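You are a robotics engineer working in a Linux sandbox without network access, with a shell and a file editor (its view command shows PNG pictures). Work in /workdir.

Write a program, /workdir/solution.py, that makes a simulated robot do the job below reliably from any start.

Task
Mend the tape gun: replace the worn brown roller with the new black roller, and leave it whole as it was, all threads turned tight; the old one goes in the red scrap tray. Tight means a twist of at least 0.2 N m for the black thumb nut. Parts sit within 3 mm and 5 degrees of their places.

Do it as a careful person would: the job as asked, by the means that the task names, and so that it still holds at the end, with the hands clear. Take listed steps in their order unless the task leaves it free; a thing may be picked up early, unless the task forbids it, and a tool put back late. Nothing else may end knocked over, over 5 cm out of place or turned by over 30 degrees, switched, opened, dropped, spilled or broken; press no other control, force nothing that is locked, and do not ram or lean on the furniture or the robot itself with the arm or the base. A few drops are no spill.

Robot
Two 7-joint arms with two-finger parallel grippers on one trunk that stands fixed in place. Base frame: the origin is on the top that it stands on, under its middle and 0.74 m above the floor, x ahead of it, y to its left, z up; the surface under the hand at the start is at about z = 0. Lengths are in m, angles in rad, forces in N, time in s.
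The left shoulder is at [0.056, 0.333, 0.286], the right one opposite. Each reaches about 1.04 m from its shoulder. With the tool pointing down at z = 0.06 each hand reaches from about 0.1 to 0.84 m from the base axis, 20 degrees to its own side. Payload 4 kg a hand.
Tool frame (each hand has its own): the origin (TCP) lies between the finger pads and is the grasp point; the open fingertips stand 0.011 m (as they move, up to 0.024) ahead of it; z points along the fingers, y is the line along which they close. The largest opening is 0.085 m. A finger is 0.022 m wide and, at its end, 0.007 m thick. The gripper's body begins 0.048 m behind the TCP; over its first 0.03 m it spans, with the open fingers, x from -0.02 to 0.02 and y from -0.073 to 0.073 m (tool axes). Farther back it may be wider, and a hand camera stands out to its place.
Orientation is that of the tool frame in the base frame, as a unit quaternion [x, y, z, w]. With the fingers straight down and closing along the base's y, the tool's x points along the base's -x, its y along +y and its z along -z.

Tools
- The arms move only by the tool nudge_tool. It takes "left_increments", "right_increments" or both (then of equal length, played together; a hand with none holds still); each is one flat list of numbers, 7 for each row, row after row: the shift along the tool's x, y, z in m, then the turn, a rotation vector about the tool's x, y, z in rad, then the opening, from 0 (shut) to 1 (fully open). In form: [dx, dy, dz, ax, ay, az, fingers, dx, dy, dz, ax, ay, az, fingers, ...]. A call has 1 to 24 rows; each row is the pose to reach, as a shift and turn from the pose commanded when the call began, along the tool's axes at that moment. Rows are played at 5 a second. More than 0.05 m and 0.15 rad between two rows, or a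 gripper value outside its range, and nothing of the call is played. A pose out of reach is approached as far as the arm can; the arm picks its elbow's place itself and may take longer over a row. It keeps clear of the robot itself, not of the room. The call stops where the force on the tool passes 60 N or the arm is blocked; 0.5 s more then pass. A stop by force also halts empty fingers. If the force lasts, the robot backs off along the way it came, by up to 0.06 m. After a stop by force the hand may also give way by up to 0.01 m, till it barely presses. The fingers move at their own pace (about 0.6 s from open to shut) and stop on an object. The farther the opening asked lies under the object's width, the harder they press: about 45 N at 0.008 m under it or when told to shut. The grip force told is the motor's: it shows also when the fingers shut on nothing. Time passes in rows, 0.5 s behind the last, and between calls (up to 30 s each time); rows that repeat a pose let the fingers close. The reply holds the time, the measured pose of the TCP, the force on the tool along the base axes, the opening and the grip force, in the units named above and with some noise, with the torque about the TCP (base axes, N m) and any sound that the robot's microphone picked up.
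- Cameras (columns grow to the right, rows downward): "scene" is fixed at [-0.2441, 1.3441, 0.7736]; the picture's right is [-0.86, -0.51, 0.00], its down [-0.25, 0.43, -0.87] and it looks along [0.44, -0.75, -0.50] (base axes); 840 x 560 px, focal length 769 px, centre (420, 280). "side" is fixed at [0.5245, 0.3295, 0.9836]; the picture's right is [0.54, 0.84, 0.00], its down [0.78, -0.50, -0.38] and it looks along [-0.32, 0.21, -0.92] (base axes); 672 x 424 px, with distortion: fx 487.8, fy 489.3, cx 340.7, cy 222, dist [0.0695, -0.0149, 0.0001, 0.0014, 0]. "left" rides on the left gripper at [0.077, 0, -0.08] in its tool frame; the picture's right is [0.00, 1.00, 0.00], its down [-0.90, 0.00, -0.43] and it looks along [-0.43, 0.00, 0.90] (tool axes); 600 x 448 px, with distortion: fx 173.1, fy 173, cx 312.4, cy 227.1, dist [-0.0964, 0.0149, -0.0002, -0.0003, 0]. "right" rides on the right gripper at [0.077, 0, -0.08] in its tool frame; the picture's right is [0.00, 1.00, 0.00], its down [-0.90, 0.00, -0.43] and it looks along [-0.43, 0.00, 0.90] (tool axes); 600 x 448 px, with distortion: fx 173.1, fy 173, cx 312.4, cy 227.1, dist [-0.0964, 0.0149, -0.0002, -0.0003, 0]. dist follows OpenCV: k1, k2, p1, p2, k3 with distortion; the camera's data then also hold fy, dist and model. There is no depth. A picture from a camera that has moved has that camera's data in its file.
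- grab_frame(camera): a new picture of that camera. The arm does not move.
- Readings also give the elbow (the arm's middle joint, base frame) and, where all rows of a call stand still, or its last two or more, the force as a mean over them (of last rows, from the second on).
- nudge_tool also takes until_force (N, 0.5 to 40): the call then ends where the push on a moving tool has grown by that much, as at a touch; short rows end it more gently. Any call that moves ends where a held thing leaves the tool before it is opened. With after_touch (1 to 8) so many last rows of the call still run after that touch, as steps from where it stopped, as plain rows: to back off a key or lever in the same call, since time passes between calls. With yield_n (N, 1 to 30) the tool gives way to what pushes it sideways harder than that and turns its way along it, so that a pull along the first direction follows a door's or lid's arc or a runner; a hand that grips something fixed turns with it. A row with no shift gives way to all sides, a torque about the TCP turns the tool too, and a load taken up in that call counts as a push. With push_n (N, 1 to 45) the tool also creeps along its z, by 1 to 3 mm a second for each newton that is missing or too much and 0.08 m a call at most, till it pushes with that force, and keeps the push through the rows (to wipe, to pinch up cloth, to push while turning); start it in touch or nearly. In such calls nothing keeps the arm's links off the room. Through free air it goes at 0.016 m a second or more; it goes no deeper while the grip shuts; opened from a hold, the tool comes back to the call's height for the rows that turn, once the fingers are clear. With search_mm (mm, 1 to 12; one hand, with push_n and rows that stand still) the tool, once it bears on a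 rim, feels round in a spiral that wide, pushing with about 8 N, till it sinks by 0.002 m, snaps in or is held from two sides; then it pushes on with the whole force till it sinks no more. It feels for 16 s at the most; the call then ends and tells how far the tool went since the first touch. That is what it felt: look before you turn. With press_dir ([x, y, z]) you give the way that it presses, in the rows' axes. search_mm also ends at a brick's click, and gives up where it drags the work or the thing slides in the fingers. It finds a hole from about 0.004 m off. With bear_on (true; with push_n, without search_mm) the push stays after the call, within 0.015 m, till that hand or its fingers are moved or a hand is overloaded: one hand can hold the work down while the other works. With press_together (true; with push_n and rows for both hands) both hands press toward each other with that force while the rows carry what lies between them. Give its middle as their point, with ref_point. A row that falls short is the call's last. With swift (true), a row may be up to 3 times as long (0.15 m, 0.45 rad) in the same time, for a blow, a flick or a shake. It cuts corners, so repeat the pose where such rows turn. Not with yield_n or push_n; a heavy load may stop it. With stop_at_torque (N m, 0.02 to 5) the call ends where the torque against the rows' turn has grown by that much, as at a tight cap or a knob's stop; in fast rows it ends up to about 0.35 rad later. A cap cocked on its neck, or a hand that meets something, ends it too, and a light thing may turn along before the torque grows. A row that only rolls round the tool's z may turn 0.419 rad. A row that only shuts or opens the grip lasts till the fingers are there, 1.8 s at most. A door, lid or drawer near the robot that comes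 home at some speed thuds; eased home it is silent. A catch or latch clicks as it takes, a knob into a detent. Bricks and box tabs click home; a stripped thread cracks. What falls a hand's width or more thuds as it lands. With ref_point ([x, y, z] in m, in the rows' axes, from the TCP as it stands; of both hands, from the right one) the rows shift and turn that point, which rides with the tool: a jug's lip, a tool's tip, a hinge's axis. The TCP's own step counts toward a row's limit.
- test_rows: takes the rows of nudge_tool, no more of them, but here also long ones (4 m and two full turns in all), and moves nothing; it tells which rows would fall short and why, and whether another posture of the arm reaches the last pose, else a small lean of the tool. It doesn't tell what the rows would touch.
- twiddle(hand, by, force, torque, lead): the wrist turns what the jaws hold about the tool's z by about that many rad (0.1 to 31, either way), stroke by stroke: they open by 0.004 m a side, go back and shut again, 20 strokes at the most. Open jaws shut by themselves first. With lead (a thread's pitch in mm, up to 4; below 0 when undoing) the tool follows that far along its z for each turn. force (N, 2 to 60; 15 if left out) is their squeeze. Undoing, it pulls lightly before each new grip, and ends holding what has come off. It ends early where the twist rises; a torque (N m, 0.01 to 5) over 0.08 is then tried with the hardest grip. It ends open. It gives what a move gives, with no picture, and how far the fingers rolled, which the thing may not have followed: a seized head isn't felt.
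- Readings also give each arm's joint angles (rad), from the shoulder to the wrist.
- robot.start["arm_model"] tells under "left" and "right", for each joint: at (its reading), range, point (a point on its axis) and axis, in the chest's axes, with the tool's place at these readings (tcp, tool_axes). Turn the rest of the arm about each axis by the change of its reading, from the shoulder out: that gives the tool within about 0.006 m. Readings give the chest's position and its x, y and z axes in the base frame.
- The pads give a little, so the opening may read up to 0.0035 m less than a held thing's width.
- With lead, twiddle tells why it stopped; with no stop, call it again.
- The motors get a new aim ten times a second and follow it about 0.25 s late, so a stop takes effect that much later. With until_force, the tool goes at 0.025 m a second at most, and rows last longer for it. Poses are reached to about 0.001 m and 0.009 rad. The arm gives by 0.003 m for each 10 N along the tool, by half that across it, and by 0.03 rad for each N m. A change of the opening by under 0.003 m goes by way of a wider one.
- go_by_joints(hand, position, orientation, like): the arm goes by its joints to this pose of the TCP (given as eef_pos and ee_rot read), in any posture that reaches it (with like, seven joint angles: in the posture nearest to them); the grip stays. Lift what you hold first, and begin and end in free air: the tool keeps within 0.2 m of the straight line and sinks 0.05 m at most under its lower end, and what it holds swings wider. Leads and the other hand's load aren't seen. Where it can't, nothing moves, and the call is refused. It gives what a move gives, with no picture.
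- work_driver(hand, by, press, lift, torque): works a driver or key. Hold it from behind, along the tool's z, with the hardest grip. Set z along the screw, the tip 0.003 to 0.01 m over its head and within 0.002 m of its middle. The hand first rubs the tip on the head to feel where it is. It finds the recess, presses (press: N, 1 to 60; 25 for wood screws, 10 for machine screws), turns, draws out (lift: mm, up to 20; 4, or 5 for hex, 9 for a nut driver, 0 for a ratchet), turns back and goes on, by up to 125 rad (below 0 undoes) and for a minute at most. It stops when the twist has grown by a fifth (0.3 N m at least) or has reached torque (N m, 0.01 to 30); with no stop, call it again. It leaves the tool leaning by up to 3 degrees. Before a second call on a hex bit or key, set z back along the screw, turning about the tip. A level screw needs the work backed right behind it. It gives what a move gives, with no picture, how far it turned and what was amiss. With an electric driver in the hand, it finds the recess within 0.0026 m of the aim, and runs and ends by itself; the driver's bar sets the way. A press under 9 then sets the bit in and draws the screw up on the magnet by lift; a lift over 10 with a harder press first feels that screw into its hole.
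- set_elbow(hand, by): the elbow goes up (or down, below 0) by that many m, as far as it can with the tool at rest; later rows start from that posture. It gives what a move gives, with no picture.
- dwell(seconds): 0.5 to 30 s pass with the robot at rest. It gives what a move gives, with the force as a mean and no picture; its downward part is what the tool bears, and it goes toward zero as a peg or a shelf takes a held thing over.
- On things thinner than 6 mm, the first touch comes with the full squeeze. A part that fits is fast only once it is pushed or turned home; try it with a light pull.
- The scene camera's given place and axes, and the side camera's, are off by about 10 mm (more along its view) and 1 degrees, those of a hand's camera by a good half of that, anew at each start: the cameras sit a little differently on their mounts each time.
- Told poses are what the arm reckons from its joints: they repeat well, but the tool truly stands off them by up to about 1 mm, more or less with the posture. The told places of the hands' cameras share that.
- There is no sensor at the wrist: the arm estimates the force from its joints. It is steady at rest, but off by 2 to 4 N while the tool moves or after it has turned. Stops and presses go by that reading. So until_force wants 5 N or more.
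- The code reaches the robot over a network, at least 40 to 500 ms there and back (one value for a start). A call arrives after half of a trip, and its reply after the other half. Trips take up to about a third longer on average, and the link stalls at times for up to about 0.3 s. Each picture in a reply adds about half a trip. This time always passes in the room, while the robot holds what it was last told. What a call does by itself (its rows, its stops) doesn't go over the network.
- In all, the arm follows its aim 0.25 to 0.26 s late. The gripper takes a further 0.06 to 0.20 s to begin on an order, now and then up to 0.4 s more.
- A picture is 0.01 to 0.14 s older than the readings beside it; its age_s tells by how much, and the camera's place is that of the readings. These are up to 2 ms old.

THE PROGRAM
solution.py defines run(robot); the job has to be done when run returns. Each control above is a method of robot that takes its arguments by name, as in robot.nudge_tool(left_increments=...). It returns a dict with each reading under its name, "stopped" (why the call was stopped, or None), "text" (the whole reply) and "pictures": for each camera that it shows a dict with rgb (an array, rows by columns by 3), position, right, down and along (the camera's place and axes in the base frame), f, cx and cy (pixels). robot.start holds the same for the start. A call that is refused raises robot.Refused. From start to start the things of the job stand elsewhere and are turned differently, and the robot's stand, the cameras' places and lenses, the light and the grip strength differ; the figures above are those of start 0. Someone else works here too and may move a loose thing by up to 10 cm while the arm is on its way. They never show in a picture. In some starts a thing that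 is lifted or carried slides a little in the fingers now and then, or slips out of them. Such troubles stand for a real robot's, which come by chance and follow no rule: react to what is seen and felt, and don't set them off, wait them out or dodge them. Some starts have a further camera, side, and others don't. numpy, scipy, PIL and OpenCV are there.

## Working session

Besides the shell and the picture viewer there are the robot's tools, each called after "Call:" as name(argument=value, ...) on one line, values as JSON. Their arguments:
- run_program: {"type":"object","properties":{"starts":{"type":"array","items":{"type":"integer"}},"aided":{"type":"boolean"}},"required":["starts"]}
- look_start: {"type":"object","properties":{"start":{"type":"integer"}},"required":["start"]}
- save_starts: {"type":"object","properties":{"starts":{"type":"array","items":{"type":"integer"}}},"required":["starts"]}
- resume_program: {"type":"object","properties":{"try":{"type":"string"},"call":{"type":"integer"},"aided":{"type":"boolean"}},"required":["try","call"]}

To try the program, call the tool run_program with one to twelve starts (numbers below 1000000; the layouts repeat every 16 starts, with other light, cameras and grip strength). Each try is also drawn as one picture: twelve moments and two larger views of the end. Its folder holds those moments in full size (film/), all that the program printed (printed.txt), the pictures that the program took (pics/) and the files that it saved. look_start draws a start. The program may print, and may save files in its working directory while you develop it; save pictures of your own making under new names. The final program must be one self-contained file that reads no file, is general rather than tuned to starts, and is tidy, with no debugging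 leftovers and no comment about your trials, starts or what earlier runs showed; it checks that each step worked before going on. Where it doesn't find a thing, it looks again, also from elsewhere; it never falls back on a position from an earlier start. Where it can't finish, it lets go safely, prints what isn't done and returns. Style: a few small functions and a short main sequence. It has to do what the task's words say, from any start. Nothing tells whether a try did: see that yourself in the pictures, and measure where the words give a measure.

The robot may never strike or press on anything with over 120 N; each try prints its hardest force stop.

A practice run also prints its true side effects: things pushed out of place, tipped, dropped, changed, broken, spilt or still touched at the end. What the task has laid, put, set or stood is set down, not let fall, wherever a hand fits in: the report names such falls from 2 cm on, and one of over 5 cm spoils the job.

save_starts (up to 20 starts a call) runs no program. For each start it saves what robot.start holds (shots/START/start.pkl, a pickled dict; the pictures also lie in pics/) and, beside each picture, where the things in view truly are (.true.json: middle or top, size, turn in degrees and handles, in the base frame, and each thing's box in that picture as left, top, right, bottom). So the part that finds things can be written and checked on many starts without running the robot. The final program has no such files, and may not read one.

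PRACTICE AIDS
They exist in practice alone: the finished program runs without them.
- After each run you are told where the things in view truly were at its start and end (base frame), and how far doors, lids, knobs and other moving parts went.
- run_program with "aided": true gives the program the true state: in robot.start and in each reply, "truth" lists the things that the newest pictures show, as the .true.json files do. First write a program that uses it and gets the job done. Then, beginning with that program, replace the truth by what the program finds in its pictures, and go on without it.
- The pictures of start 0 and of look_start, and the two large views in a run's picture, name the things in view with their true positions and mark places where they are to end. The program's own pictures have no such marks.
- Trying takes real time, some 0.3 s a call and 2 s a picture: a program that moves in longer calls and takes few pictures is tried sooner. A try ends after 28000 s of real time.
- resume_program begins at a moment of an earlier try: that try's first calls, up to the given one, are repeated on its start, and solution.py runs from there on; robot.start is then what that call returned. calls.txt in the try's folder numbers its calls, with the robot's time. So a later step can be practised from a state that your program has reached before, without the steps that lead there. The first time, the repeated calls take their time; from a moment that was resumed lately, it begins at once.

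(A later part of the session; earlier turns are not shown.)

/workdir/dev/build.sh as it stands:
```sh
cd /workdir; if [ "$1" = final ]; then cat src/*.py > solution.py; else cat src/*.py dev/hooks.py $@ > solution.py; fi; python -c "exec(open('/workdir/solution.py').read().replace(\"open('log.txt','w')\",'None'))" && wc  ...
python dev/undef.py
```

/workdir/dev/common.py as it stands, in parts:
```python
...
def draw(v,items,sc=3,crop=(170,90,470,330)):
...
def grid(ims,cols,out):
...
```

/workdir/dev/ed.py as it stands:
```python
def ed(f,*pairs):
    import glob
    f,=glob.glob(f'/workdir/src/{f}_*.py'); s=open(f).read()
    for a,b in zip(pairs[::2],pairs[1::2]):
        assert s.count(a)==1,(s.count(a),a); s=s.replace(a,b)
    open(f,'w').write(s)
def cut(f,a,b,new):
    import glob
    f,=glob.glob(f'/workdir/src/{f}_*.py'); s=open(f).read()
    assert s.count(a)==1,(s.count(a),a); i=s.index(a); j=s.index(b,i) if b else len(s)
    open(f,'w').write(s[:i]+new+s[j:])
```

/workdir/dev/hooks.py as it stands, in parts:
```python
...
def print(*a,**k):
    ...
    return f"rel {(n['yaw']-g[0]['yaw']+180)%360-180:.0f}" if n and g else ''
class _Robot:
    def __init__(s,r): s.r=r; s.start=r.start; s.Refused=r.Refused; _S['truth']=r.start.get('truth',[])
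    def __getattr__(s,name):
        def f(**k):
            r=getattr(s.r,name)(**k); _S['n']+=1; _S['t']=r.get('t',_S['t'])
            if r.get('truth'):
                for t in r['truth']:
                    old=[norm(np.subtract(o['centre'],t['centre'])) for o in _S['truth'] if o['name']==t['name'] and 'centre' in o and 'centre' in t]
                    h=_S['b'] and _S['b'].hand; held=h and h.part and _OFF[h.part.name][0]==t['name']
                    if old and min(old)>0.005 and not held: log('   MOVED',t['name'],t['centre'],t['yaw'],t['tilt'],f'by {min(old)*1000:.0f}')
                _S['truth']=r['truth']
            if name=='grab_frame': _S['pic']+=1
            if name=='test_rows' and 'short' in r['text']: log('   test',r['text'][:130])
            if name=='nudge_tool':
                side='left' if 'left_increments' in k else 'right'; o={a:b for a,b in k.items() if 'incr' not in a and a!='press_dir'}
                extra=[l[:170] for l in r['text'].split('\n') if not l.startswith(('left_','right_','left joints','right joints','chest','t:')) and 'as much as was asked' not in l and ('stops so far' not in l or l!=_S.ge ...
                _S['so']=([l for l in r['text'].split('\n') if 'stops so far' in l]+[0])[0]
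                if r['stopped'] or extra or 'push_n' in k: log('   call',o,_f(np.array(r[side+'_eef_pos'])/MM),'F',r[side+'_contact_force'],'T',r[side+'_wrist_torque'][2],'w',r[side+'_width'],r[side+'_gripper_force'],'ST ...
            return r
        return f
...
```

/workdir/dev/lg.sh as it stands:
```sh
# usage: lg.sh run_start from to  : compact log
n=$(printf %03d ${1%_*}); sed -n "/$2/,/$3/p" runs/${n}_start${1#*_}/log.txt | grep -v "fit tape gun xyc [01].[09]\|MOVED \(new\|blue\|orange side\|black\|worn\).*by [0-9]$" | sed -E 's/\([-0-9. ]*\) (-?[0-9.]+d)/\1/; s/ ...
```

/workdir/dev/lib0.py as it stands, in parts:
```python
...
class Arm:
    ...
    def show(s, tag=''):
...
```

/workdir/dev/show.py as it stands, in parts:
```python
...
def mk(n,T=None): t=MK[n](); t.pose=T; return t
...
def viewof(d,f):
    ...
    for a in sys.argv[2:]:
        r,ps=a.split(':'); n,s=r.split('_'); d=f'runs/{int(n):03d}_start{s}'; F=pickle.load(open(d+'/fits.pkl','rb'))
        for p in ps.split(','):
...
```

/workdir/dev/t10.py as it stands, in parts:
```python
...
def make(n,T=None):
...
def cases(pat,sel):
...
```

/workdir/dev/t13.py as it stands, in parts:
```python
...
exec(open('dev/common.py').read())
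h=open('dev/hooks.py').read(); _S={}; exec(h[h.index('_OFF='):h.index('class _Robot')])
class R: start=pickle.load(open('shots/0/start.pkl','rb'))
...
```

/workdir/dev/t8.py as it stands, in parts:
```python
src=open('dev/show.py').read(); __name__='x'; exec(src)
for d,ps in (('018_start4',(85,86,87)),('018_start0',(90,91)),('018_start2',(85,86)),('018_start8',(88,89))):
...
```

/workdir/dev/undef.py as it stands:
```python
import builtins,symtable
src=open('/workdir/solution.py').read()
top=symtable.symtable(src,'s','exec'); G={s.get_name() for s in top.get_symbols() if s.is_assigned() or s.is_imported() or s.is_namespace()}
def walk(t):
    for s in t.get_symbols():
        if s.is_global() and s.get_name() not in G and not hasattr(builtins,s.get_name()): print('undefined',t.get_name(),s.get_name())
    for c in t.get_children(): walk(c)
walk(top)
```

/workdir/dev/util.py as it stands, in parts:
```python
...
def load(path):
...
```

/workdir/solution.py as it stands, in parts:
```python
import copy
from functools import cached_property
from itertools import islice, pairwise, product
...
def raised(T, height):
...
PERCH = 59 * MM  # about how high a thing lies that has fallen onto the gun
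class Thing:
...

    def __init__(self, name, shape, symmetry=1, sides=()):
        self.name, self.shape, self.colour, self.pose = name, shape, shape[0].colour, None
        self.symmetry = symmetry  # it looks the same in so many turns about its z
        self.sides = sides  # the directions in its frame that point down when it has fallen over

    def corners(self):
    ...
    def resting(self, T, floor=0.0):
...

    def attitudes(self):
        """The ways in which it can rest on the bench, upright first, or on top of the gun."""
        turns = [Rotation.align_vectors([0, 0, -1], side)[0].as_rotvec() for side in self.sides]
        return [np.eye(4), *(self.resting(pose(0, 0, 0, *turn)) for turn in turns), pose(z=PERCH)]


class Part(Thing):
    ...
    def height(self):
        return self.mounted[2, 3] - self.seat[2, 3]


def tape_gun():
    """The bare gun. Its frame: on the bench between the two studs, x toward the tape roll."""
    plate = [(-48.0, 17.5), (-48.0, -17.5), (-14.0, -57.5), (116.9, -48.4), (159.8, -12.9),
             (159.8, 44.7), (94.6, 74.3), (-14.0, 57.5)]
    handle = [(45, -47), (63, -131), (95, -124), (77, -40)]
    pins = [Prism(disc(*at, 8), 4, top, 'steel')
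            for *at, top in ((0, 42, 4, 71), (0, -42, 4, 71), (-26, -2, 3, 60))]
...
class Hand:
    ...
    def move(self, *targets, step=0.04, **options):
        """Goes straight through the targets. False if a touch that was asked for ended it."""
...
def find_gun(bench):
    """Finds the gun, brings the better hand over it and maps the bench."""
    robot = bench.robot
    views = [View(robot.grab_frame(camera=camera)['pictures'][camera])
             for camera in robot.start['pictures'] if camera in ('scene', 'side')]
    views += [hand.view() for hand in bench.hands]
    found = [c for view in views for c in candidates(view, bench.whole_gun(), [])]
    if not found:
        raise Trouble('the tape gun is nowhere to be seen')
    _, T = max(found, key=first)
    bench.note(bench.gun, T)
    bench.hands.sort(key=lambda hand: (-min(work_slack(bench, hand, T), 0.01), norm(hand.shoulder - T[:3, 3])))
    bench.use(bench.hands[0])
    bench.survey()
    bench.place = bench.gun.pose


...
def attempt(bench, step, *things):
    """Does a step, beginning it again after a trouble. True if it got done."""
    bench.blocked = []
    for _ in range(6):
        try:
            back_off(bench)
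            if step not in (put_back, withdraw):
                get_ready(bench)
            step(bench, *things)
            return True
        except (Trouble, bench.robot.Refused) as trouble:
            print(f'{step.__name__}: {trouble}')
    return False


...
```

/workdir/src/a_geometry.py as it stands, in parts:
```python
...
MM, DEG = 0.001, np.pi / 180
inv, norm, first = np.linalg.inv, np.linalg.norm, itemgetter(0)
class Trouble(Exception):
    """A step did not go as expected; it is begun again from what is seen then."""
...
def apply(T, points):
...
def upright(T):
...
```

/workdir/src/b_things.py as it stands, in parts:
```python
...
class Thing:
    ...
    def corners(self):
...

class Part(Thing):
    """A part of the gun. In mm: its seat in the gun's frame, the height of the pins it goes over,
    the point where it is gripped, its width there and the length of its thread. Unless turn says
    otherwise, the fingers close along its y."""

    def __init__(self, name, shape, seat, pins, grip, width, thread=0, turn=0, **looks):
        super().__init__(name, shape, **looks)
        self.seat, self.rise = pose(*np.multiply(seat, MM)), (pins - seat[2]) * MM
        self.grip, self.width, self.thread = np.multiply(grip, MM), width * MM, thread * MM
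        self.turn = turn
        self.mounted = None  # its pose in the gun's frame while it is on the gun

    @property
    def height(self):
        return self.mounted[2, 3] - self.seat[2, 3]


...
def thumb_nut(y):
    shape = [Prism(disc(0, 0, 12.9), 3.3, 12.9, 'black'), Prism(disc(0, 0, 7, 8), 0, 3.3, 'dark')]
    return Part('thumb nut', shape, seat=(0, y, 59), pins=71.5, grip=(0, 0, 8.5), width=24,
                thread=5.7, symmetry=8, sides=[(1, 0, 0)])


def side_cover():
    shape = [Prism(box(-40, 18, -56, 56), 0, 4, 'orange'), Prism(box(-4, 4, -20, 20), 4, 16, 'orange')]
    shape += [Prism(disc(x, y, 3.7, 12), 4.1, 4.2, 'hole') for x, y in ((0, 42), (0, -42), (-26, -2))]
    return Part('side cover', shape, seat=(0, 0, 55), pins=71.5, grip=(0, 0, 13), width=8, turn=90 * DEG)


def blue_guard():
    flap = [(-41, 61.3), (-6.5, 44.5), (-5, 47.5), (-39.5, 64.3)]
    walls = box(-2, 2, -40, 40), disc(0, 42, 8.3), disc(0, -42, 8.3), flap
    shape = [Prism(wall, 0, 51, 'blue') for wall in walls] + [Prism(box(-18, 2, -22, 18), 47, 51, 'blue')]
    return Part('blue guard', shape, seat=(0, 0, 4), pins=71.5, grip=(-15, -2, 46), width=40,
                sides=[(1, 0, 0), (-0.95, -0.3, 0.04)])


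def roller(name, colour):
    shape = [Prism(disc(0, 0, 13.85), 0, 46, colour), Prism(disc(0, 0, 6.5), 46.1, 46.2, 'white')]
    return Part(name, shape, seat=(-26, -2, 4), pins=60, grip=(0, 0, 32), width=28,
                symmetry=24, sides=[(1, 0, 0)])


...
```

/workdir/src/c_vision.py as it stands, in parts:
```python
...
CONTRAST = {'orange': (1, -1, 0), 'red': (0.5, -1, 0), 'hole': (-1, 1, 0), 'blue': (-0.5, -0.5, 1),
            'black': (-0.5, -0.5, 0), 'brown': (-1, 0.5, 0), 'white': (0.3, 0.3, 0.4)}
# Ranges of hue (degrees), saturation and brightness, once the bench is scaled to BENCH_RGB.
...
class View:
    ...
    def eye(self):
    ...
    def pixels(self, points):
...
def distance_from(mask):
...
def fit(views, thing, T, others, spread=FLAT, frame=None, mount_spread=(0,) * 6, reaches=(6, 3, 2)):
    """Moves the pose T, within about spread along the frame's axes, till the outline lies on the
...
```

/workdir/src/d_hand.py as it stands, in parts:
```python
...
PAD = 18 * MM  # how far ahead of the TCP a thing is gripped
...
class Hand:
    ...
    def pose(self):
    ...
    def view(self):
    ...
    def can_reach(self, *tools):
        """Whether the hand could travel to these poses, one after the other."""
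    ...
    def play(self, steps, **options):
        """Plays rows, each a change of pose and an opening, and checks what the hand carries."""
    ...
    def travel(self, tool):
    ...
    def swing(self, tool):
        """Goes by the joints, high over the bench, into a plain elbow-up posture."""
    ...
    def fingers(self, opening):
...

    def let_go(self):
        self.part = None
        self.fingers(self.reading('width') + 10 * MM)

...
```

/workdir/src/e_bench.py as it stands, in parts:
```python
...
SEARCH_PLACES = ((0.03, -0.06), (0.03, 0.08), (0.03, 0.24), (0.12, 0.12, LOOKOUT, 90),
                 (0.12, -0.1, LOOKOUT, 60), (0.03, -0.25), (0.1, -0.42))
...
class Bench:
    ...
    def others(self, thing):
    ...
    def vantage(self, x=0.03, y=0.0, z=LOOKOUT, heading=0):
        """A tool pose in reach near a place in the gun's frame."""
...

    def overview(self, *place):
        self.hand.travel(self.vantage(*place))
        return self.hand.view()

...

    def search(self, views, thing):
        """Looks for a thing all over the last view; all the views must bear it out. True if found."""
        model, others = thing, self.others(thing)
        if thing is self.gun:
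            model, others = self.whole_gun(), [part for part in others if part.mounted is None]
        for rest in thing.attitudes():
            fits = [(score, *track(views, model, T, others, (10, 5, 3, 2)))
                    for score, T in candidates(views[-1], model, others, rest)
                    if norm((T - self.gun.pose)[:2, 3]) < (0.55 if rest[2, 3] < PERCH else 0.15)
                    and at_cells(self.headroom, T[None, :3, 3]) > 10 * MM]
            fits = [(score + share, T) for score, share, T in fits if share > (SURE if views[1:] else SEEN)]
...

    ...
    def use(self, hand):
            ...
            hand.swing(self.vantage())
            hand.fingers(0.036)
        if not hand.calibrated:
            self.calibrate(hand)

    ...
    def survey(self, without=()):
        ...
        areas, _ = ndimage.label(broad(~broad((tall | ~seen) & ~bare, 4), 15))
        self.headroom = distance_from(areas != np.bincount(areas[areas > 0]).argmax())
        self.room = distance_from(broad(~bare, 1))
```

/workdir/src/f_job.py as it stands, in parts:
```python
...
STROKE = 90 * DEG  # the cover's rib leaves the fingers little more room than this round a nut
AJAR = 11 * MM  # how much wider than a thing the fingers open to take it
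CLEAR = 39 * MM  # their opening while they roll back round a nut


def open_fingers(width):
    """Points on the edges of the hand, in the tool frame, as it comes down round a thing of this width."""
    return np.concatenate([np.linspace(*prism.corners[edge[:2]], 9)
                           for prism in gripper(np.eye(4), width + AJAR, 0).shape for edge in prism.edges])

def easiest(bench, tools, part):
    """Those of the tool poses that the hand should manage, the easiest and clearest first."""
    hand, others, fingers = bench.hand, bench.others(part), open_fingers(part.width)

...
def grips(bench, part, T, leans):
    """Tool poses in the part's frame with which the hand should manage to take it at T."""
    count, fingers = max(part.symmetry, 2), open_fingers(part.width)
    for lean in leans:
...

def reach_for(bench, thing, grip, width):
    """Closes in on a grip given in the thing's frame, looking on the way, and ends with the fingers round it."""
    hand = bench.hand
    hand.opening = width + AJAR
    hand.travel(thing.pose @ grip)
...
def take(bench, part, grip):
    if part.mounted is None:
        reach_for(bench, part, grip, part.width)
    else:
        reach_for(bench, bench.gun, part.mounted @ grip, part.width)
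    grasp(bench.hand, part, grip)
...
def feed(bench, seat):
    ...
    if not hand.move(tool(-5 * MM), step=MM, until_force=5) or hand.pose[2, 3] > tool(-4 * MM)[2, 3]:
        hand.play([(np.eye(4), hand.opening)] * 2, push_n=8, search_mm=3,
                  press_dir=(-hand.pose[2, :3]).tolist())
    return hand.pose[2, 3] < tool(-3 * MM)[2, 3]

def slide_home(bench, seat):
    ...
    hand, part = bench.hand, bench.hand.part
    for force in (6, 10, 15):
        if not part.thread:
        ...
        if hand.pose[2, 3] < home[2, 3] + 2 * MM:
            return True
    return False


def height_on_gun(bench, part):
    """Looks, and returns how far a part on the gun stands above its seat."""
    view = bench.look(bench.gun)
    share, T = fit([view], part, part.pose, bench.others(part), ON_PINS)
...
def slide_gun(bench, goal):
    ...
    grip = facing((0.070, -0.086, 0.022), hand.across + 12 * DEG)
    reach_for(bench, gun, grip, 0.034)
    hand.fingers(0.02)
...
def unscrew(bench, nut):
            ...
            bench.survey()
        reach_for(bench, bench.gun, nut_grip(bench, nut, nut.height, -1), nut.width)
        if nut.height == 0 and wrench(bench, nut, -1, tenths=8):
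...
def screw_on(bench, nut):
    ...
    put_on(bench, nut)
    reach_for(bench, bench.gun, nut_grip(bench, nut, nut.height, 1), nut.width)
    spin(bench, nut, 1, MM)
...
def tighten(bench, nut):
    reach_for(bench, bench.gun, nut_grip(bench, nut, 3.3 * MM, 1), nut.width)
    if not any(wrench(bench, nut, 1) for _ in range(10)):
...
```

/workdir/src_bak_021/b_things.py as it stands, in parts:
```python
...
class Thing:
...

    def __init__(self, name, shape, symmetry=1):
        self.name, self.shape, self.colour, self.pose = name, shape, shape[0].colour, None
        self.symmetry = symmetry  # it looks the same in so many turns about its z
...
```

```bash
cd /workdir && for s in 49 50 51 52 55 58; do echo "== $s"; W=170 sh dev/lg.sh 26_$s "DROP" "END" | grep -v "fit tape\|PRESS\|WRENCH\| xzb \|  File\|call {'until_force': [56]}" | grep "DROP\|!!\|USE\|TAKE\|CARRY\|test \|MOVED\|STOP" | sed -E 's/\[[0-9]+ [0-9]+s\] +//' | cut -c1-130 | uniq -c -w 12 | head -22; done
```

```text
== 49
      1 DROP blue guard (380.0 -10.0 110.0)
      1 MOVED blue guard [0.432, 0.029, 0.025] 168.0 90 by 70
      1 !! set_aside: test drop
      1 CARRY blue guard 32 goals -> None
      1 TAKE 52.4d tilt 90.0 err (0.9 0.6 -0.5) true 74d 90 tool (449.5 40.2 41.2) h 52 lean 0 w 0.04 g 49.2
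      1 CARRY blue guard 16 goals -> -85.0d tilt 90.3 err (-0.8 0.7 -0.3) true -122d 90 h 97 lean -0
      1 test right hand would fall short: row 7, 8, 9, 10 (row 7: the arm would meet the robot's body; short by 0.006 m and 0.628 rad; ano
      1 TAKE 96.6d tilt 90.0 err (-0.1 0.0 -0.5) true -82d 90 tool (327.1 14.6 34.2) h -84 lean 55 w 0.04 g 49.3
      1 CARRY blue guard 32 goals -> 0.2d tilt 0.4 err (0.2 0.2 0.7) true 0d 1 h -180 lean -35
      3 test right hand would fall short: row 3, 4 (row 3: joint 6, 7 at its end (1 is at the shoulder); short by 0.052 m and 1.222 rad; a
== 50
      1 DROP blue guard (270.0 -50.0 110.0)
      1 MOVED blue guard [0.32, -0.072, 0.034] -66.0 91 by 60
      1 !! set_aside: test drop
      2 CARRY blue guard 32 goals -> None
      1 USE left 8.1d err (0.1 -1.1 0.0) true 8d 0
      2 CARRY blue guard 13 goals -> None
      1 !! set_aside: the blue guard cannot be brought to a free place
      1 USE right 8.5d err (-1.2 -0.4 0.0) true 8d 0
      2 CARRY blue guard 32 goals -> None
      1 USE left 8.5d err (-1.2 -0.4 0.0) true 8d 0
      2 CARRY blue guard 13 goals -> None
      1 !! set_aside: the blue guard cannot be brought to a free place
      1 USE right 8.5d err (-1.2 -0.4 0.0) true 8d 0
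      2 CARRY blue guard 32 goals -> None
      1 USE left 8.5d err (-1.2 -0.4 0.0) true 8d 0
      2 CARRY blue guard 13 goals -> None
      1 !! set_aside: the blue guard cannot be brought to a free place
      1 USE right 8.5d err (-1.2 -0.4 0.0) true 8d 0
      2 CARRY blue guard 32 goals -> None
      1 USE left 8.5d err (-1.2 -0.4 0.0) true 8d 0
      2 CARRY blue guard 13 goals -> None
      1 !! set_aside: the blue guard cannot be brought to a free place
== 51
      1 DROP blue guard (380.0 -60.0 110.0)
      1 MOVED blue guard [0.377, 0.047, 0.009] -65.0 86 by 111
      1 !! set_aside: test drop
      2 CARRY blue guard 32 goals -> None
      1 USE left 6.4d err (-0.3 -0.2 0.0) true 6d 0
      2 CARRY blue guard 32 goals -> None
      1 !! set_aside: the blue guard cannot be brought to a free place
      1 USE right 6.3d err (0.0 -0.4 0.0) true 6d 0
      2 CARRY blue guard 32 goals -> None
      1 USE left 6.3d err (0.0 -0.4 0.0) true 6d 0
      2 CARRY blue guard 32 goals -> None
      1 !! set_aside: the blue guard cannot be brought to a free place
      1 USE right 6.3d err (0.0 -0.4 0.0) true 6d 0
      2 CARRY blue guard 32 goals -> None
      1 USE left 6.3d err (0.0 -0.4 0.0) true 6d 0
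      2 CARRY blue guard 32 goals -> None
      1 !! set_aside: the blue guard cannot be brought to a free place
      1 USE right 6.3d err (0.0 -0.4 0.0) true 6d 0
      2 CARRY blue guard 32 goals -> None
      1 USE left 6.3d err (0.0 -0.4 0.0) true 6d 0
      2 CARRY blue guard 32 goals -> None
      1 !! set_aside: the blue guard cannot be brought to a free place
== 52
      1 DROP blue guard (390.0 160.0 110.0)
      1 MOVED blue guard [0.429, 0.182, 0.025] 155.0 90 by 60
      1 !! set_aside: test drop
      1 CARRY blue guard 32 goals -> None
      1 TAKE 13.7d tilt 90.0 err (0.9 -0.7 -0.5) true -74d 90 tool (452.4 178.0 41.4) h 14 lean 0 w 0.0399 g 40.4
      1 CARRY blue guard 12 goals -> -115.6d tilt 90.1 err (0.4 -0.3 -0.3) true 52d 90 h 111 lean 0
      1 TAKE 111.2d tilt 90.0 err (0.5 -1.1 -0.5) true -158d 90 tool (375.2 -296.4 33.1) h -69 lean 55 w 0.0399 g 32.9
      1 CARRY blue guard 32 goals -> 7.4d tilt 0.4 err (0.1 -0.1 4.0) true 7d 1 h -172 lean -35
      1 test right hand would fall short: row 6, 7, 8, 9, 10 (row 6: joint 4 at its end (1 is at the shoulder); short by 0.163 m and 0.855
      1 TAKE 7.7d tilt 0.1 err (1.5 -0.0 0.1) true 10d 0 tool (236.6 -94.1 113.0) h -7 lean 24 w 0.0273 g 40.3
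      1 CARRY worn roller 1 goals -> -108.5d tilt 0.3 err (-1.1 -2.2 0.9) true -108d 1 h -123 lean 24
      1 DROP worn roller (420.0 180.0 110.0)
      1 MOVED worn brown roller [0.429, 0.164, 0.014] 149.0 90 by 80
      1 !! scrap: test drop
      1 CARRY worn roller 1 goals -> None
      1 !! scrap: the worn roller was not seen where it had been
      1 CARRY worn roller 1 goals -> None
      1 !! scrap: the worn roller was not seen where it had been
      1 CARRY worn roller 1 goals -> None
      1 !! scrap: the worn roller was not seen where it had been
      1 CARRY worn roller 1 goals -> None
      1 !! scrap: the worn roller was not seen where it had been
== 55
      1 DROP blue guard (410.0 -40.0 110.0)
      1 MOVED blue guard [0.392, 0.006, 0.028] 19.0 3 by 66
      1 !! set_aside: test drop
      1 TAKE 19.0d err (-0.0 -1.7 -2.8) true 19d 3 tool (395.4 -2.0 64.0) h 19 lean 0 w 0.0399 g 46.3
      1 CARRY blue guard 32 goals -> 11.3d tilt 0.1 err (-0.7 -1.4 -2.5) true 11d 3 h 11 lean 0
      1 TAKE 10.5d tilt 0.2 err (-0.3 1.2 0.3) true 12d 0 tool (165.8 156.2 114.5) h 70 lean 0 w 0.028 g 46.7
      1 CARRY worn roller 1 goals -> -4.1d tilt 0.4 err (0.7 1.4 0.4) true -3d 1 h 56 lean -0
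      1 DROP worn roller (390.0 -120.0 110.0)
      1 MOVED worn brown roller [0.427, -0.145, 0.014] 59.0 90 by 82
      1 !! scrap: test drop
      1 CARRY worn roller 1 goals -> None
      1 TAKE 149.4d tilt 90.0 err (0.9 0.3 -0.0) true 59d 90 tool (407.4 -133.1 24.9) h -31 lean 55 w 0.028 g 39.2
      1 CARRY worn roller 4 goals -> -139.1d tilt 0.1 err (-1.0 0.3 -0.5) true -170d 179 h 41 lean -35
      1 TAKE -139.1d err (0.3 0.0 -0.0) true -171d 180 tool (331.4 -49.4 50.3) h 41 lean 0 w 0.028 g 47.6
      1 CARRY worn roller 1 goals -> -124.5d tilt 0.1 err (0.6 0.3 0.1) true -156d 180 h 56 lean 0
      1 TAKE 0.0d err (0.8 -0.1 0.0) true 98d 0 tool (383.6 321.9 49.4) h 45 lean 12 w 0.0276 g 46.9
      1 CARRY new roller 1 goals -> 40.8d tilt 0.5 err (-0.6 0.2 0.1) true 139d 0 h 86 lean 12
      1 DROP new roller (390.0 -120.0 110.0)
      1 MOVED new black roller [0.391, -0.055, 0.014] 156.0 90 by 93
      1 !! put_on: test drop
      2 CARRY new roller 1 goals -> None
      1 TAKE -114.3d tilt 90.0 err (-0.2 0.7 -0.0) true 156d 90 tool (387.6 -62.8 31.9) h -115 lean -0 w 0.0276 g 47.2
== 58
      1 DROP blue guard (430.0 720.0 110.0)
      1 MOVED blue guard [0.483, 0.681, 0.025] -44.0 90 by 63
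      1 !! set_aside: test drop
      1 CARRY blue guard 32 goals -> None
      1 TAKE 7.0d tilt 90.0 err (-0.1 0.2 -0.5) true -66d 90 tool (504.5 674.7 41.3) h 7 lean 0 w 0.04 g 35.3
      1 CARRY blue guard 16 goals -> 85.6d tilt 90.0 err (-0.7 0.7 -0.2) true 79d 90 h 16 lean 0
      2 test left hand would fall short: row 3, 4, 5, 6 (row 3: joint 6, 7 at its end (1 is at the shoulder); short by 0.017 m and 0.436 r
      1 CARRY blue guard 32 goals -> None
      1 USE right 9.0d err (1.6 0.3 0.0) true 9d 0
      1 test right hand would fall short: row 2, 3, 4 (row 2: joint 4 at its end (1 is at the shoulder); short by 0.142 m and 0.506 rad; n
      2 CARRY blue guard 32 goals -> None
      1 !! set_aside: the blue guard cannot be brought to a free place
      1 USE left 9.2d err (1.1 -1.1 0.0) true 9d 0
      2 test left hand would fall short: row 3, 4, 5, 6 (row 3: joint 6, 7 at its end (1 is at the shoulder); short by 0.018 m and 0.454 r
      1 CARRY blue guard 32 goals -> None
      1 TAKE 15.7d tilt 90.0 err (-0.6 -0.9 -0.5) true -93d 90 tool (99.0 759.2 41.8) h 16 lean 0 w 0.04 g 35.1
      1 CARRY blue guard 19 goals -> -175.2d tilt 90.5 err (-0.3 0.2 -0.6) true 165d 90 h 25 lean -0
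      2 test left hand would fall short: row 3, 4, 5, 6 (row 3: joint 6 at its end (1 is at the shoulder); short by 0.063 m and 1.501 rad;
      1 CARRY blue guard 32 goals -> None
      1 USE right 9.2d err (1.1 -1.1 0.0) true 9d 0
      2 CARRY blue guard 32 goals -> None
      1 !! set_aside: the blue guard cannot be brought to a free place
```

```bash
cd /workdir && for s in 50 51; do W=120 sh dev/lg.sh 26_$s "test drop" "CARRY" | grep "fit blue" | head -8; done; W=120 sh dev/lg.sh 26_52 "scrap: test drop" "END" | grep "fit worn\|fit red" | head -22; W=100 sh dev/lg.sh 26_55 "DROP thumb" "STEP tighten" | grep -v "fit tape" | head -20;  W=200 sh dev/lg.sh 26_58 "STEP set_aside blue" "DROP" | head -8
```

```text
[353 642s] p111 fit blue guard xyz 0.13 8.1d err (-207.4 187.1 -7.0) true -66d 91 
[353 642s] p111 fit blue guard xyc 0.17 -171.6d err (15.1 -3.2 -8.8) true -66d 91 
[353 642s] p111 fit blue guard xyc 0.29 -150.3d err (0.2 -2.6 -8.8) true -66d 91 
[353 642s] p111 fit blue guard xyc 0.60 -150.7d tilt 90.0 err (2.1 -6.3 -9.5) true -66d 91 
[353 642s] p111 fit blue guard xyc 0.57 28.9d tilt 90.0 err (5.8 -15.8 -9.5) true -66d 91 
[353 642s] p111 fit blue guard xyc 0.60 -68.2d tilt 92.3 err (5.8 -10.7 -22.6) true -66d 91 
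[353 642s] p111 fit blue guard xyc 0.81 111.8d tilt 92.3 err (7.5 -17.7 -22.6) true -66d 91 
[354 632s] p111 fit blue guard xyz 0.13 6.4d err (-161.9 220.4 16.0) true -65d 86 
[354 632s] p111 fit blue guard xyc 0.18 172.2d err (12.9 4.6 16.2) true -65d 86 
[354 632s] p111 fit blue guard xyc 0.39 -166.5d err (-2.9 12.2 16.2) true -65d 86 
[354 632s] p111 fit blue guard xyc 0.56 -165.5d tilt 90.0 err (-3.9 21.2 15.5) true -65d 86 
[354 632s] p111 fit blue guard xyc 0.59 13.1d tilt 90.0 err (-4.1 18.9 15.5) true -65d 86 
[354 632s] p111 fit blue guard xyc 0.77 95.9d tilt 92.3 err (-2.0 5.5 2.4) true -65d 86 
[354 632s] p111 fit blue guard xyc 0.84 -85.4d tilt 92.3 err (1.4 1.8 2.4) true -65d 86 
[443 634s] p133 fit worn roller xyz 0.00 7.9d err (-185.6 -258.9 13.0) true 149d 90 
[443 634s] p133 fit worn roller xy 0.32 0.0d err (6.7 -9.9 9.0) true 149d 90 
[443 634s] p133 fit worn roller xyc 0.62 59.6d tilt 90.0 err (3.2 -0.4 -0.0) true 149d 90 
[443 634s] p133 fit worn roller xyc 0.65 -120.9d tilt 90.0 err (3.2 -0.2 -0.0) true 149d 90 
[446 638s] p134 fit worn roller xyz 0.00 7.9d err (-185.6 -258.9 13.0) true 149d 90 
[446 638s] p134 fit worn roller xy 0.04 0.0d err (-3.7 -192.5 9.0) true 149d 90 
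[446 638s] p134 fit worn roller xy 0.17 0.0d err (2.1 -10.0 9.0) true 149d 90 
[446 638s] p134 fit worn roller xy 0.05 0.0d err (-4.8 -193.6 9.0) true 149d 90 
[446 638s] p134 fit worn roller xyc 0.10 -53.4d tilt 90.0 err (6.6 -199.2 -0.0) true 149d 90 
[446 638s] p134 fit worn roller xyc 0.13 133.8d tilt 90.0 err (5.1 -195.9 -0.0) true 149d 90 
[446 638s] p134 fit worn roller xyc 0.46 58.3d tilt 90.0 err (2.6 -0.1 -0.0) true 149d 90 
[446 638s] p134 fit worn roller xyc 0.47 -121.5d tilt 90.0 err (2.6 -0.1 -0.0) true 149d 90 
[446 638s] p134 fit worn roller xyc 0.16 -27.6d tilt 90.0 err (4.1 -210.6 -0.0) true 149d 90 
[446 638s] p134 fit worn roller xyc 0.12 -45.4d tilt 90.0 err (5.7 -208.6 -0.0) true 149d 90 
[449 644s] p135 fit worn roller xyz 0.00 7.9d err (-185.6 -258.9 13.0) true 149d 90 
[449 644s] p135 fit worn roller xy 0.17 0.0d err (-6.0 -14.3 9.0) true 149d 90 
[449 644s] p135 fit worn roller xyc 0.13 92.8d tilt 90.0 err (13.2 -213.6 -0.0) true 149d 90 
[449 644s] p135 fit worn roller xyc 0.40 -122.5d tilt 90.0 err (1.9 -0.4 -0.0) true 149d 90 
[449 644s] p135 fit worn roller xyc 0.40 -122.5d tilt 90.0 err (1.9 -0.4 -0.0) true 149d 90 
[452 647s] p136 fit worn roller xyz 0.00 7.9d err (-185.6 -258.9 15.4) true 149d 90 
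[452 647s] p136 fit worn roller xy 0.11 0.0d err (8.6 -226.4 9.0) true 149d 90 
[452 647s] p136 fit worn roller xy 0.16 0.0d err (5.9 -11.4 9.0) true 149d 90 
[745 1052s] DROP thumb nut (410.0 170.0 110.0)
[746 1053s] MOVED black thumb nut [0.345, 0.29, 0.008] -60.0 15 by 168
[747 1057s] !! screw_on: test drop
[754 1064s] p221 fit thumb nut xyz 0.12 9.8d err (14.3 -82.9 9.6) true 122d 0 
[754 1064s] p221 fit thumb nut xy 1.00 15.0d err (-0.2 -0.5 -0.5) true -59d 0 
[754 1064s] p221 fit thumb nut xy 1.00 30.0d err (-0.2 -0.5 -0.5) true -59d 0 
[758 1068s] p222 fit thumb nut xy 1.00 15.0d err (-0.1 -0.4 -0.5) true -59d 0 
[760 1070s] p223 fit thumb nut xy 1.00 15.0d err (0.2 -0.7 -0.5) true -59d 0 
[763 1074s] TAKE 15.0d err (0.2 0.3 -1.5) true -53d 2 tool (347.4 290.1 25.9) h 60 lean 0 w 0.0241 g
[764 1078s] CARRY thumb nut 1 goals -> 54.9d tilt 0.1 err (-0.6 1.5 -1.1) true -13d 1 h 100 lean -0
[765 1078s] p224 fit thumb nut xzb 0.70 54.9d tilt 1.0 err (-0.6 0.2 1.3) true -13d 1 
[767 1081s] p225 fit thumb nut xzb 0.93 54.3d tilt 1.2 err (-0.3 0.9 1.3) true -14d 1 
[770 1085s] FEED True 54.7d tilt 0.2 err (-0.5 0.6 1.5) true -13d 2 tool (199.5 121.3 90.4) h 100 le
[771 1087s] call {'until_force': 6} (199.8 121.5 89.5) F [0.9, 0.0, -0.1] T 0.08 w 0.0241 47.1 STOP 
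[771 1087s] SLIDE_HOME True 54.7d tilt 0.1 err (-0.2 0.8 1.6) true -13d 0 tool (199.8 121.5 89.5) h 
[774 1090s] p226 fit thumb nut xyz 1.00 9.6d err (0.4 0.9 1.2) true -13d 0 
[797 1128s] MOVED orange tape gun [0.259, 0.142, 0.036] 11.0 0 by 6
[838 1198s] p248 fit thumb nut xyz 0.98 12.0d err (-0.1 0.7 1.6) true 80d 0 
[838 1198s] STEP tighten thumb nut rt 2208
[348 591s] STEP set_aside blue guard rt 1146
[366 615s] call {'until_force': 8} (236.0 510.8 73.6) F [0.9, -0.4, -0.1] T 0.07 w 0.0508 0.0 STOP 
[366 615s] !! set_aside: the fingers met something at the tape gun
[379 635s] p120 fit tape gun xyzabc 0.93 9.6d tilt 0.9 err (1.0 -0.3 1.2) true 9d 0 
[380 639s] TAKE 9.3d tilt 0.2 err (1.1 0.6 -0.7) true 9d 0 tool (236.6 511.3 142.8) h -171 lean -0 w 0.04 g 43.7
[381 642s] CARRY blue guard 32 goals -> 8.7d tilt 0.5 err (0.3 0.8 -0.7) true 9d 0 h -171 lean 0
[383 645s] DROP blue guard (430.0 720.0 110.0)
```

```bash
cd /workdir && grep -B4 "not seen where" runs/026_start52/log.txt | grep "fit worn" | tail -3 | cut -c1-140; grep "fit worn roller xyc" runs/026_start52/log.txt | awk '{print $3,$8}' | tr '\n' ' ' | cut -c1-900; cat > dev/crop.py <<'E'
# usage: crop.py cols name run:pic ...  crops round the true thing
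src=open('dev/show.py').read(); __name__='x'; exec(src)
h=open('dev/hooks.py').read(); _S={}; exec(h[h.index('_OFF='):h.index('class _Robot')])
ims=[]
for a in sys.argv[2:]:
    name,r,ps=a.split(':'); n,s=r.split('_'); d=f'runs/{int(n):03d}_start{s}'; F=pickle.load(open(d+'/fits.pkl','rb'))
    for p in ps.split(','):
        f=max((f for f in F if f['pic']==int(p) and name in f['name']),key=lambda f:f['share']); v=viewof(d,f); th=mk(f['name'])
        c=apply(f['T'],th.corners()); u=v.pixels(c); m=u.mean(0).astype(int); r_=int(np.ptp(u,axis=0).max()*0.8); sc=max(300//(2*r_),1)+1
        for it in ([],[(th,f['T'],[mk(*o) for o in f['others']])]):
            im=cv2.resize(draw(v,it,sc,(max(m[0]-r_,0),max(m[1]-r_,0),m[0]+r_,m[1]+r_)),(300,300)); cv2.putText(im,f"{r}:{p} {f['share']:.2f}",(3,14),0,0.5,(255,255,0)); ims.append(im)
grid(ims,int(sys.argv[1]),'v/a.png')
E
python dev/crop.py 4 guard:26_50:111 guard:26_51:111 worn:26_52:133,134,135
```

```text
[623 880s]   p190 fit worn roller xyc 0.10 (458.6 -77.7 14.0) -142.1d tilt 90.0 err (11.4 -255.8 -0.0) true 149d 90 
[623 880s]   p190 fit worn roller xyc 0.81 (444.5 183.2 14.0) -120.4d tilt 90.0 err (3.8 -0.7 -0.0) true 149d 90 
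[623 880s]   p190 fit worn roller xyc 0.76 (421.0 143.4 14.0) 59.3d tilt 90.0 err (3.7 -0.9 -0.0) true 149d 90 
p133 0.62 p133 0.65 p134 0.10 p134 0.13 p134 0.46 p134 0.47 p134 0.16 p134 0.12 p135 0.13 p135 0.40 p135 0.40 p136 0.13 p136 0.15 p136 0.44 p136 0.51 p137 0.11 p137 0.04 p137 0.69 p137 0.78 p141 0.50 p143 0.66 p143 0.74 p144 0.09 p144 0.15 p144 0.52 p144 0.58 p144 0.11 p144 0.14 p145 0.42 p145 0.40 p145 0.17 p145 0.15 p146 0.06 p146 0.08 p146 0.24 p146 0.50 p147 0.03 p147 0.00 p147 0.47 p147 0.71 p148 0.12 p148 0.15 p148 0.83 p148 0.78 p148 0.66 p148 0.83 p152 0.31 p154 0.67 p154 0.74 p155 0.01 p155 0.07 p155 0.50 p155 0.55 p155 0.02 p155 0.06 p155 0.54 p155 0.49 p156 0.22 p156 0.14 p156 0.44 p156 0.45 p157 0.53 p157 0.50 p157 0.07 p157 0.13 p157 0.29 p157 0.52 p158 0.00 p158 0.04 p158 0.63 p158 0.79 p162 0.45 p164 0.74 p164 0.70 p165 0.13 p165 0.11 p165 0.51 p165 0.56 p165 0.11 p165 0.13 p166 0.18 p166 0.25 p166 0.39 p166 0.37 p166 0.20 p166 0.14 p167 0.08 p167 0.16 p167 0.29 p167 0.43 
```

View /workdir/v/a.png

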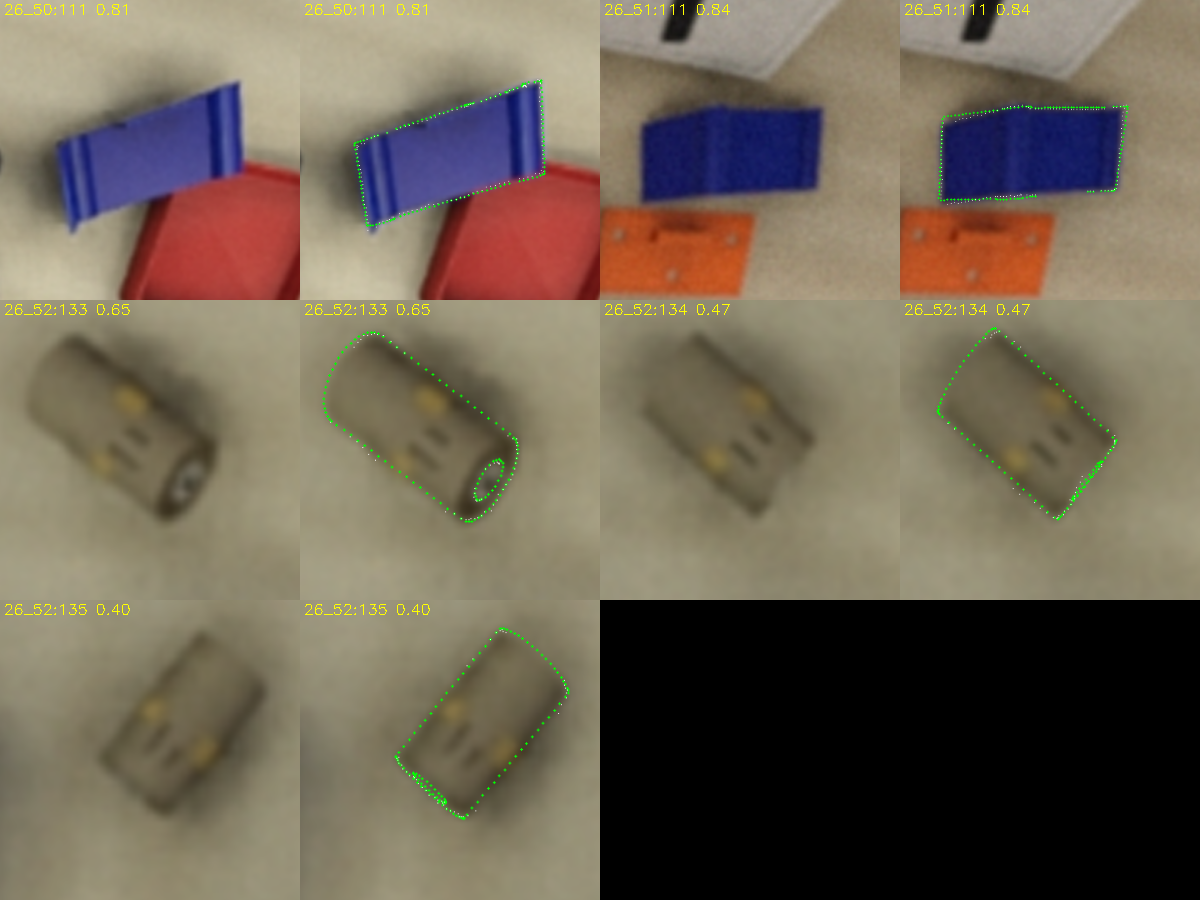

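```bash
cd /workdir && cat > dev/t21.py <<'E'
src=open('dev/t10.py').read(); __name__='x'; exec(src)
C=list(cases('runs/02[136]_start*',lambda f:f['name']=='worn roller' and f['share']>0.35))
for c in ((-1,0.5,0),(-1.5,0.5,0),(-2,0.8,0),(-1.5,0.5,-0.3),(-2,0.5,0)):
    CONTRAST['brown']=c; R={}
    for f,v in C:
        th=make(f['name']); held=f['spread'][1]==0
        s,T=fit([v],th,f['T'],[make(*o) for o in f['others']],f['spread'],f['tool']@pose(z=PAD) if held else None)
        R.setdefault('held' if held else 'tray' if upright(T) else 'lying',[]).append([s,norm(apply(T,f['o'])-f['true'])/MM])
    print(c,*[f"{k} {len(v)} {np.percentile(np.array(v)[:,0],[0,20,50]).round(2)} e{np.median(v,0)[1]:.1f} |" for k,v in R.items()])
E
python dev/t21.py
```

```text
(-1, 0.5, 0) held 24 [0.47 0.76 0.88] e1.6 | tray 29 [0.3  0.84 0.91] e0.9 | lying 38 [0.33 0.44 0.62] e2.8 |
(-1.5, 0.5, 0) held 24 [0.48 0.77 0.88] e1.6 | tray 29 [0.3  0.81 0.86] e0.9 | lying 38 [0.64 0.72 0.8 ] e2.9 |
(-2, 0.8, 0) held 24 [0.51 0.77 0.88] e1.6 | tray 29 [0.29 0.84 0.88] e0.9 | lying 38 [0.64 0.72 0.8 ] e2.8 |
(-1.5, 0.5, -0.3) held 24 [0.51 0.76 0.87] e1.6 | tray 29 [0.31 0.78 0.82] e1.0 | lying 38 [0.66 0.71 0.81] e2.9 |
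(-2, 0.5, 0) held 24 [0.51 0.77 0.89] e1.6 | tray 29 [0.31 0.79 0.84] e0.9 | lying 38 [0.64 0.71 0.81] e2.9 |
```

```bash
cd /workdir && python - <<'E'
exec(open('dev/ed.py').read())
ed('c',"'brown': (-1, 0.5, 0)","'brown': (-1.5, 0.5, 0)")
cut('b',"class Part(Thing)","    @property",'''class Part(Thing):
    """A part of the gun. In mm: its seat in the gun's frame, the height of the pins it goes over,
    the point where it is gripped, its width there, the fingers' opening to take it, and the length
    of its thread. Unless turn says otherwise, the fingers close along its y."""

    def __init__(self, name, shape, seat, pins, grip, width, opening, thread=0, turn=0, **looks):
        super().__init__(name, shape, **looks)
        self.seat, self.rise = pose(*np.multiply(seat, MM)), (pins - seat[2]) * MM
        self.grip, self.width, self.opening = np.multiply(grip, MM), width * MM, opening * MM
        self.thread, self.turn = thread * MM, turn
        self.mounted = None  # its pose in the gun's frame while it is on the gun

''')
ed('b',"width=24,\n                thread","width=24,\n                opening=35, thread",
"width=8, turn=90 * DEG)","width=8,\n                opening=19, turn=90 * DEG)",
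"grip=(-15, -2, 46), width=40,\n                sides","grip=(-17, -2, 46), width=40,\n                opening=48, sides",
"width=28,\n                symmetry","width=28,\n                opening=39, symmetry")
ed('f',"AJAR = 11 * MM  # how much wider than a thing the fingers open to take it\nCLEAR = 39 * MM  # their opening while","CLEAR = 39 * MM  # the fingers' opening while",
"def open_fingers(width):","def open_fingers(part):","as it comes down round a thing of this width","as it comes down round a part","width + AJAR, 0)","part.opening, 0)",
"bench.others(part), open_fingers(part.width)","bench.others(part), open_fingers(part)","2), open_fingers(part.width)","2), open_fingers(part)",
"def reach_for(bench, thing, grip, width)","def reach_for(bench, thing, grip, opening)","hand.opening = width + AJAR","hand.opening = opening",
"part, grip, part.width)","part, grip, part.opening)","part.mounted @ grip, part.width)","part.mounted @ grip, part.opening)",
"gun, grip, 0.034)","gun, grip, 45 * MM)","nut.height, -1), nut.width)","nut.height, -1), nut.opening)","nut.height, 1), nut.width)","nut.height, 1), nut.opening)","MM, 1), nut.width)","MM, 1), nut.opening)",
"""        hand.play([(np.eye(4), hand.opening)] * 2, push_n=8, search_mm=3,
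                  press_dir=(-hand.pose[2, :3]).tolist())
""","        hand.feel_round()\n",
"for force in (6, 10, 15):","for force in (6, 8, 10, 15):",
"""            return True
    return False


def height_on_gun""","""            return True
        if force > 6:
            hand.feel_round()
    return False


def height_on_gun""")
ed('d',"    def let_go(self):",'''    def feel_round(self):
        """Presses the held part lightly down and moves it in a spiral till it sinks."""
        self.play([(np.eye(4), self.opening)] * 2, push_n=8, search_mm=3,
                  press_dir=(-self.pose[2, :3]).tolist())

    def let_go(self):''')
cut('e',"    def overview(","    def search(",'''    def unwind(self):
        """Swings the hand back over the gun if the arm's posture bars the straight way there."""
        if not self.hand.can_reach(self.vantage()):
            self.hand.swing(self.vantage())

    def overviews(self, places=SEARCH_PLACES):
        self.unwind()
        for place in places:
            if self.hand.can_reach(self.vantage(*place)):
                self.hand.travel(self.vantage(*place))
                yield self.hand.view()

''')
ed('e',"""            hand.fingers(0.036)
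""","""            hand.fingers(0.036)
        self.unwind()
""","""        self.headroom = distance_from(areas""","""        if not areas.any():
            raise Trouble('the bench cannot be made out')
        self.headroom = distance_from(areas""")
E
sh dev/build.sh; grep -n "" runs/026_start60/calls.txt | sed -n '403,405p' | cut -c1-100; grep -n "" runs/026_start49/calls.txt | tail -8 | cut -c1-100
```

```text
1295 solution.py
403:403 588.4 s nudge_tool
404:404 592.5 s nudge_tool
405:405 592.6 s grab_frame
424:424 616.7 s nudge_tool
425:425 617.7 s nudge_tool
426:426 619.1 s nudge_tool
427:427 619.2 s grab_frame
428:428 620.6 s nudge_tool
429:429 620.7 s test_rows
430:430 620.9 s test_rows
431:431 621.0 s test_rows
```

```bash
cd /workdir && python - <<'E'
exec(open('dev/ed.py').read())
ed('a',"import copy\n",'''"""Mends the tape gun: takes off its thumb nuts, cover and guard, puts the worn roller in the scrap
tray, fits the new roller, puts everything back and tightens the nuts.

Things are found by their colour and measured by fitting the outline of a simple model to the
pictures of the hand's camera. Lengths are in m and angles in rad, unless said otherwise.
"""
import copy
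''')
ed('b',"""    def __init__(self, name, shape, symmetry=1, sides=()):
""","""    def __init__(self, name, shape, symmetry=1):
""","""        self.sides = sides  # the directions in its frame that point down when it has fallen over
""","","thread=0, turn=0, **looks):\n        super().__init__(name, shape, **looks)\n","thread=0, turn=0,\n                 symmetry=1, sides=()):\n        super().__init__(name, shape, symmetry)\n",
"        self.mounted = None  #","        self.sides = sides  # the directions in its frame that point down when it has fallen over\n        self.mounted = None  #")
cut('b',"    def attitudes(self):","class Part",'''    def attitudes(self):
        return [np.eye(4)]


''')
ed('b',"""self.seat[2, 3]


def tape_gun""",'''self.seat[2, 3]

    def attitudes(self):
        """The ways in which it can rest: on the bench, upright first, or on top of the gun."""
        turns = [Rotation.align_vectors([0, 0, -1], side)[0].as_rotvec() for side in self.sides]
        return [np.eye(4), *(self.resting(pose(0, 0, 0, *turn)) for turn in turns), pose(z=PERCH)]


def tape_gun''')
ed('f',"""    if not found:
""","""    if not found:
        for hand in bench.hands:
            hand.move(raised(hand.pose, 0.03) @ pose(rz=hand.sign * 20 * DEG))
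""","except (Trouble, bench.robot.Refused) as trouble:","except Exception as trouble:  # whatever it was, the hand must not be left in the work")
E
sh dev/build.sh final; awk 'length>110 {print FILENAME": "$0}' src/*.py; python -m pyflakes solution.py 2>&1 | head -3; python -m pycodestyle --version 2>&1 | head -1
```

```text
1226 solution.py
src/e_bench.py:             bare |= broad(unknown & (view.map['bench'] | view.map['brown']), 2) | grown(view.cover(without), 4)
src/f_job.py:     (96, 21, -71), (106, 21, -92), (58, 21, -89), (-38, 25, -110), (-40, 30, -200), (40, 30, -200), (0, 50, -330))])
src/f_job.py:         tools = [T @ grip for grip in around if not part.contains(apply(part.pose @ grip, fingers), -MM).any()]
src/f_job.py:              if all(hand.slack(facing(spot + [0, 0, z], heading + turn)) > 0.02 for hand in {bench.hand, taker}
src/f_job.py:     for turn in np.array([0, 45, -45, 90, -90, 135, -135, 180])[:1 if part.symmetry > 1 and upright(attitude) else 8]:
src/f_job.py:     """Closes in on a grip given in the thing's frame, looking on the way, and ends with the fingers round it."""
src/f_job.py:     if norm((tool - hand.anchor)[:2, 3]) < 4 * MM:  # the fingers centre the nut; following it would walk the gun
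src/f_job.py:     bench.hands.sort(key=lambda hand: (-min(work_slack(bench, hand, T), 0.01), norm(hand.shoulder - T[:3, 3])))
python3.13: No module named pyflakes
python3.13: No module named pycodestyle
```

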